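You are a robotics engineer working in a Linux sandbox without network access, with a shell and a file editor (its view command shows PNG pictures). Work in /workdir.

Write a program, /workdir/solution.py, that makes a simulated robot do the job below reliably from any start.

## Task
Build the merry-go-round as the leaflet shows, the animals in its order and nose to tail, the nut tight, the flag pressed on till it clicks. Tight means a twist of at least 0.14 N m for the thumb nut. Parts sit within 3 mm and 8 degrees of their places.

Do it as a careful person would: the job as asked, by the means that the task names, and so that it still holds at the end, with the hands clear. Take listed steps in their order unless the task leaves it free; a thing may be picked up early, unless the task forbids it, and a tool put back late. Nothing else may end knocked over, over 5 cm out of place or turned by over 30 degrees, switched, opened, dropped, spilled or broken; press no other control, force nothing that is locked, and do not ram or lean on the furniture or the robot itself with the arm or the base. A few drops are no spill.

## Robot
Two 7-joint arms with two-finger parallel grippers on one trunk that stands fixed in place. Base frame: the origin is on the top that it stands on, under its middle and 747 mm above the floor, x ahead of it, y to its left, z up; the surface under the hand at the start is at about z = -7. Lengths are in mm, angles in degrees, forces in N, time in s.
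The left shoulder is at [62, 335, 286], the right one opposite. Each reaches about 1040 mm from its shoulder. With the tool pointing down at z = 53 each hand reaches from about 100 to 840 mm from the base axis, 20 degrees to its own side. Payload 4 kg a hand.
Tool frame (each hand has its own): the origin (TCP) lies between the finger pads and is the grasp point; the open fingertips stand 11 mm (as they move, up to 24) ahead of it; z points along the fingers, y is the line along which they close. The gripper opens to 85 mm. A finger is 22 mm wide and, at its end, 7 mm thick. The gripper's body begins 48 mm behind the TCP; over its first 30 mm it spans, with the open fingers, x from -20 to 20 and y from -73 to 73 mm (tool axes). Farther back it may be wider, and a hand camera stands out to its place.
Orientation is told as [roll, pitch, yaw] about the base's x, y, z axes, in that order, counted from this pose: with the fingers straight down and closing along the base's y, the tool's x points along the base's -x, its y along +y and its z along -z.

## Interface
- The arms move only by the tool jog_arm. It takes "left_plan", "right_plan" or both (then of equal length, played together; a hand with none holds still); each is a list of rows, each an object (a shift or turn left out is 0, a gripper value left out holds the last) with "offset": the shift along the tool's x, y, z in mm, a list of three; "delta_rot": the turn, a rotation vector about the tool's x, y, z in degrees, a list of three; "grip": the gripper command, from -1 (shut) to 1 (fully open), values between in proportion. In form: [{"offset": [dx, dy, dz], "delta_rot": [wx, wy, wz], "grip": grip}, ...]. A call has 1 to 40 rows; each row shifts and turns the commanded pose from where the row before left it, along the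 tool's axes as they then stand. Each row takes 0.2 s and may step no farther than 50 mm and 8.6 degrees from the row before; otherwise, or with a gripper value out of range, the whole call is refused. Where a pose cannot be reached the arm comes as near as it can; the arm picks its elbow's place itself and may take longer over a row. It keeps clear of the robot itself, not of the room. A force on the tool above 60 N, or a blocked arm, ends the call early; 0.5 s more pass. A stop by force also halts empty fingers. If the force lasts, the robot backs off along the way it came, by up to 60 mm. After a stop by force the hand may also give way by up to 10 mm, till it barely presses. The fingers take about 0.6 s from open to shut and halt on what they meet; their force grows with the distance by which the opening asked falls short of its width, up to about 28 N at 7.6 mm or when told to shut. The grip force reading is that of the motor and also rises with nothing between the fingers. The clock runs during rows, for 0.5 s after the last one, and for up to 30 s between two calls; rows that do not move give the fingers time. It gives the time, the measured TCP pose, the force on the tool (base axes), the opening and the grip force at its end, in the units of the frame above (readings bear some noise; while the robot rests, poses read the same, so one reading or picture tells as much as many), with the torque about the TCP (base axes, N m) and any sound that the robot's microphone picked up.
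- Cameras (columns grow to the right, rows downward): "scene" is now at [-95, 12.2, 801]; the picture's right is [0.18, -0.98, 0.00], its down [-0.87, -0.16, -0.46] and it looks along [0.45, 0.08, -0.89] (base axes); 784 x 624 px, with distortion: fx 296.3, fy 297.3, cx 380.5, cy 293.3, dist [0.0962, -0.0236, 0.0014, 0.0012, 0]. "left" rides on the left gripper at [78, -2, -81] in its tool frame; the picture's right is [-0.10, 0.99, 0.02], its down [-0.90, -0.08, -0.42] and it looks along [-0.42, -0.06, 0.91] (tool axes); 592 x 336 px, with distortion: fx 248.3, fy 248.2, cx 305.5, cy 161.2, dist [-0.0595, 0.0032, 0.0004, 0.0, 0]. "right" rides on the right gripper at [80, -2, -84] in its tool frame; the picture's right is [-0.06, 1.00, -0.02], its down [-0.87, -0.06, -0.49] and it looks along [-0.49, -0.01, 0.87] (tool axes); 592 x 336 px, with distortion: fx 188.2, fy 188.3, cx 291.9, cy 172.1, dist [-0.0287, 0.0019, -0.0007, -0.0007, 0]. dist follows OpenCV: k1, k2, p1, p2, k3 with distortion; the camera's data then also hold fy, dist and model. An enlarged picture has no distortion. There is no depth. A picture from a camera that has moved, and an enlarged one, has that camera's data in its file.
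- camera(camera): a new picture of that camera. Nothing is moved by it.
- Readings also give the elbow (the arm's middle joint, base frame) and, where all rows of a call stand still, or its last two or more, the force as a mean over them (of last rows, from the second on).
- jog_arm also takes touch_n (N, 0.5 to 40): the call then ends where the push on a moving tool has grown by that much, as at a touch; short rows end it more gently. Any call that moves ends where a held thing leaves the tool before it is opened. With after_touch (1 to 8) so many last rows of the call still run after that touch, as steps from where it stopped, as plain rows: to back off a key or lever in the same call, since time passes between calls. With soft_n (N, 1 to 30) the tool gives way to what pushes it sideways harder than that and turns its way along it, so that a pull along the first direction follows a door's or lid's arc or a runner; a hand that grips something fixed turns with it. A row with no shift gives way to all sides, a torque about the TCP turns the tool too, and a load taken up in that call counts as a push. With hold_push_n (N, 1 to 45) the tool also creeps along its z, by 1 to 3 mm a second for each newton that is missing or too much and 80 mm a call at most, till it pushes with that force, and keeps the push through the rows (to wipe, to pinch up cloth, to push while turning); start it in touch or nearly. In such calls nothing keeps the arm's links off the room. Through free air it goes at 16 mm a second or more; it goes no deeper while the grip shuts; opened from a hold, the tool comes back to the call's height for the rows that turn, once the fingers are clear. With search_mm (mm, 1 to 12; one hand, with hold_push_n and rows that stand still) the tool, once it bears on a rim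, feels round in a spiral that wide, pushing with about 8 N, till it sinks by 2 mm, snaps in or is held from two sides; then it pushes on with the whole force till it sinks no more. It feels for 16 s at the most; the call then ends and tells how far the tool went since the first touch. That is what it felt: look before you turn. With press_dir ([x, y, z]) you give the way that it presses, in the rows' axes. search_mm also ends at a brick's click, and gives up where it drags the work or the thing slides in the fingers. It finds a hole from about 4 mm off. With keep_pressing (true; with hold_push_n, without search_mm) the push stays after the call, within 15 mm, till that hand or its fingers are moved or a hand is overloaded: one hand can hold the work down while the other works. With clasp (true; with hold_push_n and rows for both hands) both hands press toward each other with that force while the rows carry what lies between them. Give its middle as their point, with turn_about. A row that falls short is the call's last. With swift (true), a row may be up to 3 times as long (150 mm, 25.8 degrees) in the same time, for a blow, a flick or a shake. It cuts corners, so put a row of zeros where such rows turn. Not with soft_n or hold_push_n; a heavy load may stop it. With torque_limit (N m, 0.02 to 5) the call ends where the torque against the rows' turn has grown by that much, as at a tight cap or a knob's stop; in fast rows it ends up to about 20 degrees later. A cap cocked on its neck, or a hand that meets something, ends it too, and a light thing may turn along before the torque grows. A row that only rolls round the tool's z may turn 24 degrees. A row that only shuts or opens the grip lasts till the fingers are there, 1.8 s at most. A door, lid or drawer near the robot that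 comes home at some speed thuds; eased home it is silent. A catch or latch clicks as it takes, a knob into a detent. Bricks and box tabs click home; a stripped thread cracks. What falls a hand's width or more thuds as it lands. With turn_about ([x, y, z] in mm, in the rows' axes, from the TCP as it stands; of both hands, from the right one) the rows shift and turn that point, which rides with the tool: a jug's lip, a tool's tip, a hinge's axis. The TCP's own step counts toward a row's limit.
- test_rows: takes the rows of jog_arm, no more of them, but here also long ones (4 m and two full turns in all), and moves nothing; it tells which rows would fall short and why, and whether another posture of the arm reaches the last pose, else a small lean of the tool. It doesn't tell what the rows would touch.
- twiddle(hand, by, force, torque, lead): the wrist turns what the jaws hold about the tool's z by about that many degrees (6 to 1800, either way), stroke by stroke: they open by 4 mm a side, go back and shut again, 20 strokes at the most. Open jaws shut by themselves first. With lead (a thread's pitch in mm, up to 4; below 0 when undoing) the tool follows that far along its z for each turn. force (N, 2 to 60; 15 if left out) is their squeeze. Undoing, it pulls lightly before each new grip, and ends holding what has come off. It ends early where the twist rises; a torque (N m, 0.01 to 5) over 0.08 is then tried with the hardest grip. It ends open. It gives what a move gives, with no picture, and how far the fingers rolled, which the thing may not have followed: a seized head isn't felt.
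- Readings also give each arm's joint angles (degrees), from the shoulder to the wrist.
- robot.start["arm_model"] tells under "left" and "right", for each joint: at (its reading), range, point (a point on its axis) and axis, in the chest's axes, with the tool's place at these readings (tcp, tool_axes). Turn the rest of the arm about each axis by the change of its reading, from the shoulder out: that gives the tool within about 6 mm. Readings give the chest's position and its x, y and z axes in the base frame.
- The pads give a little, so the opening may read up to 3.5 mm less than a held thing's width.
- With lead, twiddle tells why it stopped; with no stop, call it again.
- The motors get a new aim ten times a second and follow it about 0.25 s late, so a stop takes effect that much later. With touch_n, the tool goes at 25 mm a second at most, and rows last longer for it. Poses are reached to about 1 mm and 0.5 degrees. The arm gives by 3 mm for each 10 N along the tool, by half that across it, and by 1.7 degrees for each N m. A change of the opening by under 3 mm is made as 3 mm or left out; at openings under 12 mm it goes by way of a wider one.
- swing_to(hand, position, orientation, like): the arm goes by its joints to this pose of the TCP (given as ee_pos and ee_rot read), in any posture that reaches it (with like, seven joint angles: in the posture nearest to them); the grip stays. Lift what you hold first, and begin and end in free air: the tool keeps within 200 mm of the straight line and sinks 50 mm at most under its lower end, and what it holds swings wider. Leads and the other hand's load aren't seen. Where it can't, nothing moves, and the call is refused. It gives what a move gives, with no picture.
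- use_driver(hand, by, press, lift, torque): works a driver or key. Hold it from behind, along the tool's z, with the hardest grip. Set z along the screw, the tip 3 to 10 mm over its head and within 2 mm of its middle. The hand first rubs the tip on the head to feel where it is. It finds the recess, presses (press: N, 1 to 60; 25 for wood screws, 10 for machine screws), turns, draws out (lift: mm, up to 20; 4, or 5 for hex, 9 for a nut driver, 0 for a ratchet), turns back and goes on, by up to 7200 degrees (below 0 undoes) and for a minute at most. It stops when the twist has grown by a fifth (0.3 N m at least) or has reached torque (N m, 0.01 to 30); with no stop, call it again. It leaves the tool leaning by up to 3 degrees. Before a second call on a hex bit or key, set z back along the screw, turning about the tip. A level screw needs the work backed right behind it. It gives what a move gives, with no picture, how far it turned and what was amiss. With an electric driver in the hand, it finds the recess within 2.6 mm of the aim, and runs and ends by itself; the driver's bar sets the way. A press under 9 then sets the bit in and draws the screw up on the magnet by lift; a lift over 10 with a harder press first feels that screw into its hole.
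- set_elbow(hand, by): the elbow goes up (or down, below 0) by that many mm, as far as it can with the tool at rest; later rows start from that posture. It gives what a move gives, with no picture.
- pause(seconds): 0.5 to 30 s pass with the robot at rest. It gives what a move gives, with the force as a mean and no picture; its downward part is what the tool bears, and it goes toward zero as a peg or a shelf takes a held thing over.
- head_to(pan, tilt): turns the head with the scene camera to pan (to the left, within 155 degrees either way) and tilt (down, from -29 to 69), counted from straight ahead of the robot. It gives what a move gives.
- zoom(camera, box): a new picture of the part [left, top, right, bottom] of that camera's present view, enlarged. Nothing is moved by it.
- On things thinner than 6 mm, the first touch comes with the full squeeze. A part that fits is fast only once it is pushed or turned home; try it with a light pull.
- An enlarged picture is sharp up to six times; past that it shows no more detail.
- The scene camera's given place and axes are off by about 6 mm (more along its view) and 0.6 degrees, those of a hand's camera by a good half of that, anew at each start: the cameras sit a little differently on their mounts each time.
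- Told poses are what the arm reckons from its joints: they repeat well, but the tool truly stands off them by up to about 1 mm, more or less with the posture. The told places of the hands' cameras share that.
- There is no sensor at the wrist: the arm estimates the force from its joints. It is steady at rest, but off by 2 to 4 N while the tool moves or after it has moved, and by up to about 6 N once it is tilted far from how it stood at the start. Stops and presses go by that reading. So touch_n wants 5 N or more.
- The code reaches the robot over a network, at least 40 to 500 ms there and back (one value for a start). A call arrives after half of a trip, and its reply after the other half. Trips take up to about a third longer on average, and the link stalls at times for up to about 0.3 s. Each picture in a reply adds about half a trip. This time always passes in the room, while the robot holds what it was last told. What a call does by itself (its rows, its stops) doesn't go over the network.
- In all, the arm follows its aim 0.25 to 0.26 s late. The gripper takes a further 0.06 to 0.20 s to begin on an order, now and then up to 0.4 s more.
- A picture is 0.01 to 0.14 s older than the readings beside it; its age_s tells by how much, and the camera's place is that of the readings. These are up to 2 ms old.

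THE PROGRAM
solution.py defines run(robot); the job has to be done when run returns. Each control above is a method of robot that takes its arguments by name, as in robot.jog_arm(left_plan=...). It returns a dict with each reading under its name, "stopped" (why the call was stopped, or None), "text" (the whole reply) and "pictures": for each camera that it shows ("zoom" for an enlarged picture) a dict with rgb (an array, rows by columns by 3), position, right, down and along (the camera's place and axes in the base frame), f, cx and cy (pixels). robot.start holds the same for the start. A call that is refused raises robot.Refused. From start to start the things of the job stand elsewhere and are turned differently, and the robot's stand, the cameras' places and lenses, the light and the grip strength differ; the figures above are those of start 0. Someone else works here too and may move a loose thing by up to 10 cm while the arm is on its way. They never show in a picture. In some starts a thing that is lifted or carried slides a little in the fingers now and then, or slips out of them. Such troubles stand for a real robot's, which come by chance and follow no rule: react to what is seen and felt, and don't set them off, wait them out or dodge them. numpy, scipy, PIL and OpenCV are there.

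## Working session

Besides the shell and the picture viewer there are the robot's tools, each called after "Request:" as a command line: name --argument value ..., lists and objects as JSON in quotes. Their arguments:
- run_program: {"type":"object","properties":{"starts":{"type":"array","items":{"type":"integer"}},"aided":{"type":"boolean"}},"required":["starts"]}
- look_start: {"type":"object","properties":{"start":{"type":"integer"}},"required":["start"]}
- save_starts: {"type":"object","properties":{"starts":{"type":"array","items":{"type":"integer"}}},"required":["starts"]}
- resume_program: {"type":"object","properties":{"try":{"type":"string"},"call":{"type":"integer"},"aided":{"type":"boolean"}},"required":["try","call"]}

Start 0 reads:
time_s: 0.0
left_ee_pos: [452.7, 78.9, 301.7]
left_ee_rot: [-0.1, 0.0, 0.1]
left_contact_force: [0.0, 0.0, 0.0]
left_moment: [0.0, 0.0, 0.0]
left_gripper_width: 85.2
left_finger_force: 0.0
left_joint angles: [23.1, 23.0, -14.2, 79.4, 5.6, 78.3, 142.6]
left_elbow: [212.0, 270.8, 674.0]
right_ee_pos: [526.3, -403.8, 271.3]
right_ee_rot: [0.0, 0.0, 0.0]
right_contact_force: [0.0, 0.0, 0.0]
right_moment: [0.0, 0.0, 0.0]
right_gripper_width: 85.2
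right_finger_force: 0.0
right_joint angles: [28.9, 34.0, 65.1, 84.1, -30.9, 81.4, -143.0]
right_elbow: [274.9, -221.9, 631.1]
chest position: [-0.0, 0.0, 285.7]
chest axes: [[1.0, 0.0002, 0.0], [-0.0002, 1.0, 0.0], [0.0, 0.0, 1.0]]
head pan, tilt: [10.6, 62.7]
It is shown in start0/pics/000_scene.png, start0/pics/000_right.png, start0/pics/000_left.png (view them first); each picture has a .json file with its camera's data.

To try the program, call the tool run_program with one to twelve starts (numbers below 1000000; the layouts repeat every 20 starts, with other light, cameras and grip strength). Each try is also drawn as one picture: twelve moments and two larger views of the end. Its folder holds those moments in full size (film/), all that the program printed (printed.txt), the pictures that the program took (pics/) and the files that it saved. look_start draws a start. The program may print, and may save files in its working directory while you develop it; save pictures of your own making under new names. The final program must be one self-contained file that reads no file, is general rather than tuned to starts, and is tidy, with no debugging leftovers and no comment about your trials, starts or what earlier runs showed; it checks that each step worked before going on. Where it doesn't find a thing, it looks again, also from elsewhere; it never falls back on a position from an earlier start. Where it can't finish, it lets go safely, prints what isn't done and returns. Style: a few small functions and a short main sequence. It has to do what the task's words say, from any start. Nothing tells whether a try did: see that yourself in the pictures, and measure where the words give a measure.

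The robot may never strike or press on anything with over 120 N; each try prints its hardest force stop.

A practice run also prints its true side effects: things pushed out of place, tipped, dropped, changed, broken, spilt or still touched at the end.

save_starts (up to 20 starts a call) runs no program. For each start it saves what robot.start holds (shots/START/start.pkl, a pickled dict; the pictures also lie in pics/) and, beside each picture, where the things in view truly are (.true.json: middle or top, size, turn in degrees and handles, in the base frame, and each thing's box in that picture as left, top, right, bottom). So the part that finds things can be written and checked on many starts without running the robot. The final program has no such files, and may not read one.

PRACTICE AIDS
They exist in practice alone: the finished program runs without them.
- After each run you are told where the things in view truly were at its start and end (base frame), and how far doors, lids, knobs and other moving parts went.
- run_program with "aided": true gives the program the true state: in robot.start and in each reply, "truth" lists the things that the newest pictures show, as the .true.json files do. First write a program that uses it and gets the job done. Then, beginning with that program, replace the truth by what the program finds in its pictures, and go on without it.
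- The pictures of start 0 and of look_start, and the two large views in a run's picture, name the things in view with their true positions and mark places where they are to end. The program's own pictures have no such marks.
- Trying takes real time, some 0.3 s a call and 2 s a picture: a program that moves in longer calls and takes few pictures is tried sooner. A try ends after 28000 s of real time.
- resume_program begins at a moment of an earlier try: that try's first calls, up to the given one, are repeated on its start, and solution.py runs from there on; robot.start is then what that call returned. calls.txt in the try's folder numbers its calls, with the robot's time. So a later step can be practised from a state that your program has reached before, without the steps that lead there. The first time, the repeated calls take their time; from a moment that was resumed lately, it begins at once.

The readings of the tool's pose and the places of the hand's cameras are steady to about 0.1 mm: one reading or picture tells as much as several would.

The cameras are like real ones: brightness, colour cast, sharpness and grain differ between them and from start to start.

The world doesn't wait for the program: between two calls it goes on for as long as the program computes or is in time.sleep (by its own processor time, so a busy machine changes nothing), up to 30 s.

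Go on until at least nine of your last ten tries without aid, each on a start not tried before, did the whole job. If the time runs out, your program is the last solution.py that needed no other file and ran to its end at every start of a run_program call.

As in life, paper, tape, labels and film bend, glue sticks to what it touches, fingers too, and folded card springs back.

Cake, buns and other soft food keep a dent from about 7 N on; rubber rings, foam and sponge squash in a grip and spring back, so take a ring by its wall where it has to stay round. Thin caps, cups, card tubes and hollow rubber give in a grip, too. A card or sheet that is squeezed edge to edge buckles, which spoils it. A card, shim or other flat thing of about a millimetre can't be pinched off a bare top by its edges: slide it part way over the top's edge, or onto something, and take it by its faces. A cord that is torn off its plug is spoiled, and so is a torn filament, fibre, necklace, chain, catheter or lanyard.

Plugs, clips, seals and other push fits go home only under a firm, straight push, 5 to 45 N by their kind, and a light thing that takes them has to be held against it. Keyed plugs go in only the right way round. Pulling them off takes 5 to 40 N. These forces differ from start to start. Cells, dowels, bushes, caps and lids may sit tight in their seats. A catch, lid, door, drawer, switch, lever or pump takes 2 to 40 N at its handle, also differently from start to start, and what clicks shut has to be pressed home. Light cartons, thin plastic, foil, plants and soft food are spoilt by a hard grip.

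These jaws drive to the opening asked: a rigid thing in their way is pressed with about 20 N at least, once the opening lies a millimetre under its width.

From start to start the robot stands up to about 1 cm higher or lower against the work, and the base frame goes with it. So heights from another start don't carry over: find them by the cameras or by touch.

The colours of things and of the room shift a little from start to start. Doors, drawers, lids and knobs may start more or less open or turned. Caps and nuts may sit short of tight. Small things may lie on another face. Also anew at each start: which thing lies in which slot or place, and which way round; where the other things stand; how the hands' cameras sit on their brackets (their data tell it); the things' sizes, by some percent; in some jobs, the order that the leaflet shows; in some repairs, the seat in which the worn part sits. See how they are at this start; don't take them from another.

```bash
cd /workdir; ls -laR . | head -50; cat start0/pics/*.json; nproc; free -g; python3 -V; pip list 2>/dev/null
```

```text
.:
total 16
drwxr-xr-x  4 agent agent 4096 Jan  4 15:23 .
drwxr-xr-x 22 root  root  4096 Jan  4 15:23 ..
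drwxr-xr-x  2 agent agent 4096 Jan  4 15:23 pics
drwxr-xr-x  3 agent agent 4096 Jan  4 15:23 start0

./pics:
total 8
drwxr-xr-x 2 agent agent 4096 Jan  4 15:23 .
drwxr-xr-x 4 agent agent 4096 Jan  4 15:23 ..

./start0:
total 12
drwxr-xr-x 3 agent agent 4096 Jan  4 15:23 .
drwxr-xr-x 4 agent agent 4096 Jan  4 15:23 ..
drwxr-xr-x 2 agent agent 4096 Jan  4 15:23 pics

./start0/pics:
total 1236
drwxr-xr-x 2 agent agent   4096 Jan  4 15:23 .
drwxr-xr-x 3 agent agent   4096 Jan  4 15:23 ..
-rw-r--r-- 1 agent agent    270 Jan  1  1970 000_left.json
-rw-r--r-- 1 agent agent 292397 Jan  1  1970 000_left.png
-rw-r--r-- 1 agent agent    275 Jan  1  1970 000_right.json
-rw-r--r-- 1 agent agent 244669 Jan  1  1970 000_right.png
-rw-r--r-- 1 agent agent    272 Jan  1  1970 000_scene.json
-rw-r--r-- 1 agent agent 702759 Jan  1  1970 000_scene.png
{"position": [374.6, 76.1, 381.6], "right": [0.0979, 0.9949, -0.0264], "down": [0.9037, -0.0778, 0.421], "along": [0.4168, -0.0651, -0.9067], "f": 248.3, "cx": 305.5, "cy": 161.2, "fy": 248.2, "dist": [-0.0595, 0.0032, 0.0004, 0.0, 0], "model": "radial", "age_s": 0.043}{"position": [447.2, -406.1, 356.5], "right": [0.0588, 0.998, 0.0196], "down": [0.8723, -0.061, 0.4853], "along": [0.4855, -0.0114, -0.8741], "f": 188.2, "cx": 291.9, "cy": 172.1, "fy": 188.3, "dist": [-0.0287, 0.0019, -0.0007, -0.0007, 0], "model": "radial", "age_s": 0.018}{"position": [-95.0, 12.2, 801.0], "right": [0.1848, -0.9828, 0.0], "down": [-0.8736, -0.1643, -0.4581], "along": [0.4502, 0.0847, -0.8889], "f": 296.3, "cx": 380.5, "cy": 293.3, "fy": 297.3, "dist": [0.0962, -0.0236, 0.0014, 0.0012, 0], "model": "radial", "age_s": 0.038}2
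               total        used        free      shared  buff/cache   available
Mem:               3           0           3           0           0           3
Swap:              0           0           0
Python 3.13.15
```

View /workdir/start0/pics/000_scene.png

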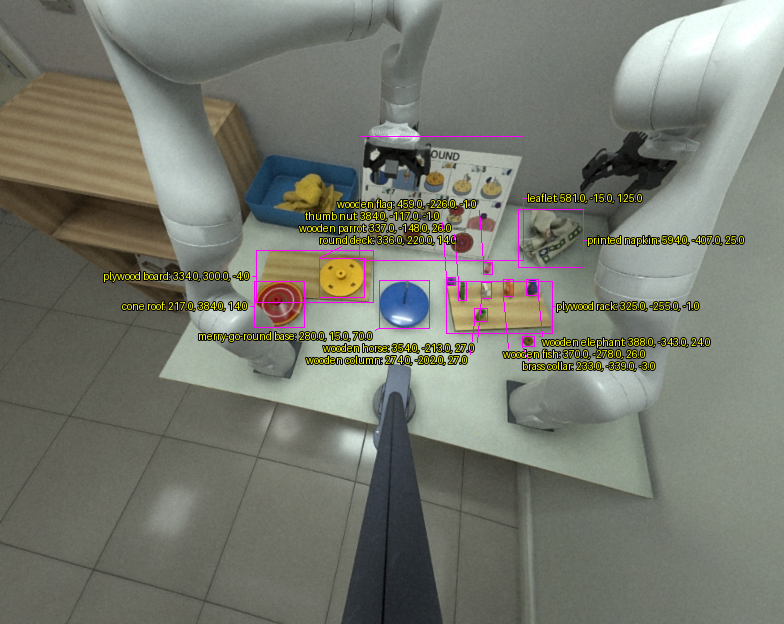

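View /workdir/start0/pics/000_right.png

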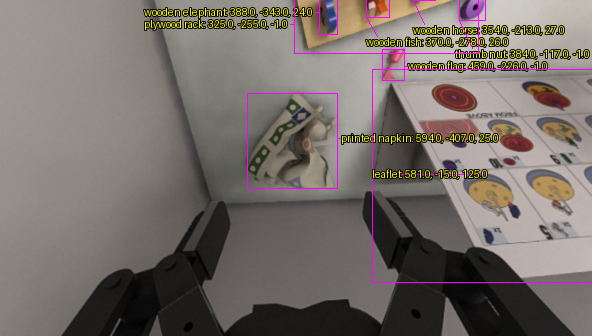

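View /workdir/start0/pics/000_left.png

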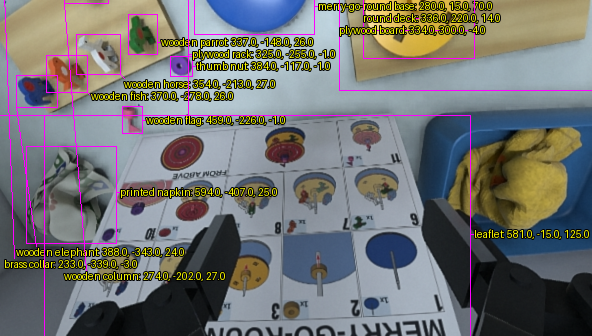

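Request:
save_starts --starts '[0,1,2,3,4,5,6,7,8,9,10,11,12,13,14,15,16,17,18,19]'

```text
shots/0: start.pkl, pics/000_scene.true.json, pics/000_right.true.json, pics/000_left.true.json
shots/1: start.pkl, pics/000_scene.true.json, pics/000_right.true.json, pics/000_left.true.json
shots/2: start.pkl, pics/000_scene.true.json, pics/000_right.true.json, pics/000_left.true.json
shots/3: start.pkl, pics/000_scene.true.json, pics/000_right.true.json, pics/000_left.true.json
shots/4: start.pkl, pics/000_scene.true.json, pics/000_right.true.json, pics/000_left.true.json
shots/5: start.pkl, pics/000_scene.true.json, pics/000_right.true.json, pics/000_left.true.json
shots/6: start.pkl, pics/000_scene.true.json, pics/000_right.true.json, pics/000_left.true.json
shots/7: start.pkl, pics/000_scene.true.json, pics/000_right.true.json, pics/000_left.true.json
shots/8: start.pkl, pics/000_scene.true.json, pics/000_right.true.json, pics/000_left.true.json
shots/9: start.pkl, pics/000_scene.true.json, pics/000_right.true.json, pics/000_left.true.json
shots/10: start.pkl, pics/000_scene.true.json, pics/000_right.true.json, pics/000_left.true.json
shots/11: start.pkl, pics/000_scene.true.json, pics/000_right.true.json, pics/000_left.true.json
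shots/12: start.pkl, pics/000_scene.true.json, pics/000_right.true.json, pics/000_left.true.json
shots/13: start.pkl, pics/000_scene.true.json, pics/000_right.true.json, pics/000_left.true.json
shots/14: start.pkl, pics/000_scene.true.json, pics/000_right.true.json, pics/000_left.true.json
shots/15: start.pkl, pics/000_scene.true.json, pics/000_right.true.json, pics/000_left.true.json
shots/16: start.pkl, pics/000_scene.true.json, pics/000_right.true.json, pics/000_left.true.json
shots/17: start.pkl, pics/000_scene.true.json, pics/000_right.true.json, pics/000_left.true.json
shots/18: start.pkl, pics/000_scene.true.json, pics/000_right.true.json, pics/000_left.true.json
shots/19: start.pkl, pics/000_scene.true.json, pics/000_right.true.json, pics/000_left.true.json
```

```bash
cd /workdir; python3 -c "
import numpy, scipy, cv2, PIL; print(numpy.__version__, scipy.__version__, cv2.__version__, PIL.__version__)"; python3 -c "help('modules')" 2>/dev/null | head -100; which gcc g++ cc
```

```text
2.3.5 1.16.1 4.12.0 12.3.0

Please wait a moment while I gather a list of all available modules...

OpenGL              _stat               fcntl               readline
PIL                 _statistics         filecmp             reprlib
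__future__          _string             fileinput           resource
__hello__           _strptime           fnmatch             rlcompleter
__phello__          _struct             fractions           robot_link
_abc                _suggestions        fsspec              runpy
_aix_support        _symtable           ftplib              sched
_android_support    _sysconfig          functools           scipy
_apple_support      _sysconfigdata__linux_x86_64-linux-gnu gc                  secrets
_ast                _testbuffer         genericpath         select
_asyncio            _testcapi           getopt              selectors
_bisect             _testclinic         getpass             shelve
_blake2             _testclinic_limited gettext             shlex
_bz2                _testexternalinspection glfw                shutil
_codecs             _testimportmultiple glob                signal
_codecs_cn          _testinternalcapi   graphlib            site
_codecs_hk          _testlimitedcapi    grp                 smtplib
_codecs_iso2022     _testmultiphase     gzip                socket
_codecs_jp          _testsinglephase    hashlib             socketserver
_codecs_kr          _thread             heapq               sqlite3
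_codecs_tw          _threading_local    hmac                sre_compile
_collections        _tokenize           html                sre_constants
_collections_abc    _tracemalloc        http                sre_parse
_colorize           _typing             idlelib             ssl
_compat_pickle      _uuid               imaplib             stat
_compression        _warnings           importlib           statistics
_contextvars        _weakref            importlib_resources string
_csv                _weakrefset         inspect             stringprep
_ctypes             _xxtestfuzz         io                  struct
_ctypes_test        _zoneinfo           ipaddress           subprocess
_curses             abc                 itertools           symtable
_curses_panel       absl                json                sys
_datetime           antigravity         keyword             sysconfig
_dbm                argparse            linecache           syslog
_decimal            array               locale              tabnanny
_elementtree        ast                 logging             tarfile
_functools          asyncio             lzma                tempfile
_gdbm               atexit              mailbox             termios
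_hashlib            base64              marshal             test
_heapq              bdb                 math                textwrap
_imp                binascii            mimetypes           this
_interpchannels     bisect              mmap                threading
_interpqueues       builtins            modulefinder        time
_interpreters       bz2                 mujoco              timeit
_io                 cProfile            multiprocessing     tkinter
_ios_support        calendar            netrc               token
_json               cmath               ntpath              tokenize
_locale             cmd                 nturl2path          tomllib
_lsprof             code                numbers             trace
_lzma               codecs              numpy               traceback
_markupbase         codeop              opcode              tracemalloc
_md5                collections         operator            tty
_multibytecodec     colorsys            optparse            turtle
_multiprocessing    compileall          os                  turtledemo
_opcode             concurrent          pathlib             types
_opcode_metadata    configparser        pdb                 typing
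_operator           contextlib          pickle              typing_extensions
_osx_support        contextvars         pickletools         unicodedata
_pickle             copy                pkgutil             unittest
_posixshmem         copyreg             platform            urllib
_posixsubprocess    csv                 plistlib            uuid
_py_abc             ctypes              poplib              venv
_pydatetime         curses              posix               warnings
_pydecimal          cv2                 posixpath           wave
_pyio               dataclasses         pprint              weakref
_pylong             datetime            profile             webbrowser
_pyrepl             dbm                 pstats              wsgiref
_queue              decimal             pty                 xml
_random             difflib             pwd                 xmlrpc
_sha1               dis                 py_compile          xxlimited
_sha2               doctest             pyclbr              xxlimited_35
_sha3               email               pydoc               xxsubtype
_signal             encodings           pydoc_data          zipapp
_sitebuiltins       ensurepip           pyexpat             zipfile
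_socket             enum                queue               zipimport
_sqlite3            errno               quopri              zipp
_sre                etils               random              zlib
_ssl                faulthandler        re                  zoneinfo

Enter any module name to get more help.  Or, type "modules spam" to search
for modules whose name or summary contain the string "spam".
which: no gcc in (/usr/local/sbin:/usr/local/bin:/usr/sbin:/usr/bin:/sbin:/bin)
which: no g++ in (/usr/local/sbin:/usr/local/bin:/usr/sbin:/usr/bin:/sbin:/bin)
which: no cc in (/usr/local/sbin:/usr/local/bin:/usr/sbin:/usr/bin:/sbin:/bin)
```

```bash
cd /workdir; ls shots/0 shots/0/pics; cat shots/0/pics/000_scene.true.json; echo; python3 -c "
import pickle
d=pickle.load(open('shots/0/start.pkl','rb'))
for k,v in d.items():
    if k=='pictures':
        for c,p in v.items(): print(c,{a:(b if a!='rgb' else b.shape) for a,b in p.items()})
    else: print(k,repr(v))
"
```

```text
shots/0:
pics
start.pkl

shots/0/pics:
000_left.json
000_left.png
000_left.true.json
000_right.json
000_right.png
000_right.true.json
000_scene.json
000_scene.png
000_scene.true.json
{"time_s": 0.0, "things": [{"name": "merry-go-round base", "centre": [280.0, 15.0, 70.0], "size": [150.0, 150.0, 154.0], "yaw": -97.0, "tilt": 0, "foot_top_z": [-7.0, 147.0], "box": [379, 280, 429, 328]}, {"name": "round deck", "centre": [336.0, 220.0, 14.0], "size": [138.0, 138.0, 27.0], "yaw": -119.0, "tilt": 0, "foot_top_z": [0.0, 27.0], "box": [319, 258, 364, 297]}, {"name": "cone roof", "centre": [217.0, 384.0, 14.0], "size": [146.0, 146.0, 31.0], "yaw": 86.0, "tilt": 5, "foot_top_z": [-8.0, 36.0], "box": [254, 281, 304, 327]}, {"name": "wooden horse", "centre": [354.0, -213.0, 27.0], "size": [49.0, 10.0, 59.0], "yaw":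 -166.0, "tilt": 0, "foot_top_z": [-3.0, 57.0], "box": [481, 282, 491, 298]}, {"name": "wooden elephant", "centre": [388.0, -343.0, 24.0], "size": [45.0, 10.0, 54.0], "yaw": 14.0, "tilt": 0, "foot_top_z": [-3.0, 51.0], "box": [526, 279, 538, 295]}, {"name": "wooden parrot", "centre": [337.0, -148.0, 26.0], "size": [48.0, 10.0, 57.0], "yaw": 14.0, "tilt": 0, "foot_top_z": [-3.0, 55.0], "box": [458, 281, 466, 300]}, {"name": "wooden fish", "centre": [370.0, -278.0, 26.0], "size": [47.0, 10.0, 57.0], "yaw": -166.0, "tilt": 0, "foot_top_z": [-3.0, 54.0], "box": [503, 279, 513, 296]}, {"name": "brass collar", "centre": [233.0, -339.0, -3.0], "size": [25.0, 25.0, 10.0], "yaw": 114.0, "tilt": 0, "foot_top_z": [-7.0, 2.0], "box": [522, 336, 534, 346]}, {"name": "wooden column", "centre": [274.0, -202.0, 27.0], "size": [21.0, 21.0, 42.0], "yaw": 136.0, "tilt": 0, "foot_top_z": [6.0, 48.0], "box": [474, 308, 487, 321]}, {"name": "thumb nut", "centre": [384.0, -117.0, -1.0], "size": [27.0, 27.0, 12.0], "yaw": 167.0, "tilt": 0, "foot_top_z": [-7.0, 5.0], "box": [446, 277, 455, 285]}, {"name": "wooden flag", "centre": [459.0, -226.0, -1.0], "size": [29.0, 17.0, 44.0], "yaw": 67.0, "tilt": 96, "foot_top_z": [-14.0, 12.0], "box": [483, 262, 492, 274]}, {"name": "printed napkin", "centre": [594.0, -407.0, 25.0], "corners": [[488.0, -394.0, -4.0], [613.0, -490.0, 43.0], [645.0, -333.0, 68.0], [532.0, -323.0, 19.0]], "top_z": 86.0, "own_corners": [[632.0, -385.0, 0.0], [607.0, -481.0, 6.0], [516.0, -355.0, 37.0], [592.0, -323.0, -7.0]], "lies_open": 0.18, "box": [518, 209, 583, 267]}, {"name": "leaflet", "centre": [581.0, -15.0, 125.0], "size": [420.0, 193.0, 265.0], "yaw": -91.0, "tilt": 0, "foot_top_z": [-7.0, 258.0], "box": [359, 136, 523, 260]}, {"name": "plywood rack", "centre": [325.0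, -255.0, -1.0], "size": [269.0, 144.0, 13.0], "yaw": -76.0, "tilt": 0, "foot_top_z": [-7.0, 6.0], "box": [446, 281, 552, 333]}, {"name": "plywood board", "centre": [334.0, 300.0, -4.0], "size": [341.0, 165.0, 8.0], "yaw": -84.0, "tilt": 0, "foot_top_z": [-7.0, 0.0], "box": [256, 250, 373, 302]}]}
stopped None
text 'time_s: 0.0\nleft_ee_pos: [452.7, 78.9, 301.7]\nleft_ee_rot: [-0.1, 0.0, 0.1]\nleft_contact_force: [0.0, 0.0, 0.0]\nleft_moment: [0.0, 0.0, 0.0]\nleft_gripper_width: 85.2\nleft_finger_force: 0.0\nleft_joint angles: [23.1, 23.0, -14.2, 79.4, 5.6, 78.3, 142.6]\nleft_elbow: [212.0, 270.8, 674.0]\nright_ee_pos: [526.3, -403.8, 271.3]\nright_ee_rot: [0.0, 0.0, 0.0]\nright_contact_force: [0.0, 0.0, 0.0]\nright_moment: [0.0, 0.0, 0.0]\nright_gripper_width: 85.2\nright_finger_force: 0.0\nright_joint angles: [28.9, 34.0, 65.1, 84.1, -30.9, 81.4, -143.0]\nright_elbow: [274.9, -221.9, 631.1]\nchest position: [-0.0, 0.0, 285.7]\nchest axes: [[1.0, 0.0002, 0.0], [-0.0002, 1.0, 0.0], [0.0, 0.0, 1.0]]\nhead pan, tilt: [10.6, 62.7]'
time_s 0.0
left_ee_pos [452.7, 78.9, 301.7]
left_ee_rot [-0.1, 0.0, 0.1]
left_contact_force [0.0, 0.0, 0.0]
left_moment [0.0, 0.0, 0.0]
left_gripper_width 85.2
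left_finger_force 0.0
left_joint angles [23.1, 23.0, -14.2, 79.4, 5.6, 78.3, 142.6]
left_elbow [212.0, 270.8, 674.0]
right_ee_pos [526.3, -403.8, 271.3]
right_ee_rot [0.0, 0.0, 0.0]
right_contact_force [0.0, 0.0, 0.0]
right_moment [0.0, 0.0, 0.0]
right_gripper_width 85.2
right_finger_force 0.0
right_joint angles [28.9, 34.0, 65.1, 84.1, -30.9, 81.4, -143.0]
right_elbow [274.9, -221.9, 631.1]
chest position [-0.0, 0.0, 285.7]
chest axes [[1.0, 0.0002, 0.0], [-0.0002, 1.0, 0.0], [0.0, 0.0, 1.0]]
head pan, tilt [10.6, 62.7]
scene {'position': array([-95. ,  12.2, 801. ]), 'right': array([ 0.1848, -0.9828,  0.    ]), 'down': array([-0.8736, -0.1643, -0.4581]), 'along': array([ 0.4502,  0.0847, -0.8889]), 'f': 296.3, 'cx': 380.5, 'cy': 293.3, 'fy': 297.3, 'dist': array([ 0.0962, -0.0236,  0.0014,  0.0012,  0.    ]), 'model': 'radial', 'age_s': 0.038, 'rgb': (624, 784, 3)}
right {'position': array([ 447.2, -406.1,  356.5]), 'right': array([0.0588, 0.998 , 0.0196]), 'down': array([ 0.8723, -0.061 ,  0.4853]), 'along': array([ 0.4855, -0.0114, -0.8741]), 'f': 188.2, 'cx': 291.9, 'cy': 172.1, 'fy': 188.3, 'dist': array([-0.0287,  0.0019, -0.0007, -0.0007,  0.    ]), 'model': 'radial', 'age_s': 0.018, 'rgb': (336, 592, 3)}
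left {'position': array([374.6,  76.1, 381.6]), 'right': array([ 0.0979,  0.9949, -0.0264]), 'down': array([ 0.9037, -0.0778,  0.421 ]), 'along': array([ 0.4168, -0.0651, -0.9067]), 'f': 248.3, 'cx': 305.5, 'cy': 161.2, 'fy': 248.2, 'dist': array([-0.0595,  0.0032,  0.0004,  0.    ,  0.    ]), 'model': 'radial', 'age_s': 0.043, 'rgb': (336, 592, 3)}
arm_model {'left': {'at': [23.1, 22.95, -14.17, 79.38, 5.56, 78.28, 142.64], 'range': [[-175.0, 175.0], [-126.0, 126.0], [-175.0, 175.0], [2.0, 145.0], [-175.0, 175.0], [-117.0, 117.0], [-175.0, 175.0]], 'point': [[60.0, 330.0, -128.3], [62.1, 334.9, 0.0], [140.1, 308.6, 193.8], [211.8, 271.3, 388.1], [370.4, 142.4, 346.6], [452.8, 79.4, 325.3], [452.8, 79.0, 157.8]], 'axis': [[0.0, 0.0, -1.0], [0.3924, 0.9198, 0.0], [0.3587, -0.153, 0.9208], [0.5878, 0.8034, -0.0954], [0.7789, -0.5938, -0.2018], [0.6062, 0.7953, -0.0006], [0.0007, -0.0013, -1.0]], 'slides': [False, False, False, False, False, False, False], 'tcp': [452.9, 78.8, 15.8], 'tool_axes': [[-1.0, -0.0009, -0.0007], [-0.0009, 1.0, -0.0013], [0.0007, -0.0013, -1.0]]}, 'right': {'at': [28.89, 34.03, 65.1, 84.12, -30.88, 81.42, -143.0], 'range': [[-175.0, 175.0], [-126.0, 126.0], [-175.0, 175.0], [2.0, 145.0], [-175.0, 175.0], [-117.0, 117.0], [-175.0, 175.0]], 'point': [[60.0, -330.0, -128.3], [62.6, -334.7, 0.0], [168.8, -283.4, 174.4], [274.8, -221.9, 345.5], [442.3, -341.1, 311.1], [526.1, -404.0, 295.2], [526.1, -403.9, 127.8]], 'axis': [[0.0, 0.0, 1.0], [-0.4831, 0.8756, 0.0], [-0.4901, -0.2704, -0.8287], [0.4548, 0.7317, -0.5077], [-0.79, 0.5947, 0.1495], [0.6014, 0.799, -0.0003], [0.0004, 0.0, 1.0]], 'slides': [False, False, False, False, False, False, False], 'tcp': [526.1, -403.9, -14.3], 'tool_axes': [[-1.0, -0.0006, 0.0004], [-0.0006, 1.0, 0.0], [-0.0004, 0.0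, -1.0]]}}
```

```bash
cd /workdir; mkdir -p v; python3 -c "
import cv2, numpy as np
for k in range(2):
    ims=[cv2.imread(f'shots/{i}/pics/000_scene.png')[60:440,130:680] for i in range(k*12,min(20,k*12+12))]
    for i,im in enumerate(ims): cv2.putText(im,str(k*12+i),(5,25),0,0.8,(0,0,255),2)
    while len(ims)%3: ims.append(ims[0]*0)
    cv2.imwrite(f'v/all{k}.png',np.vstack([np.hstack(ims[j:j+3]) for j in range(0,len(ims),3)]))
"
```

```text
(no output)
```

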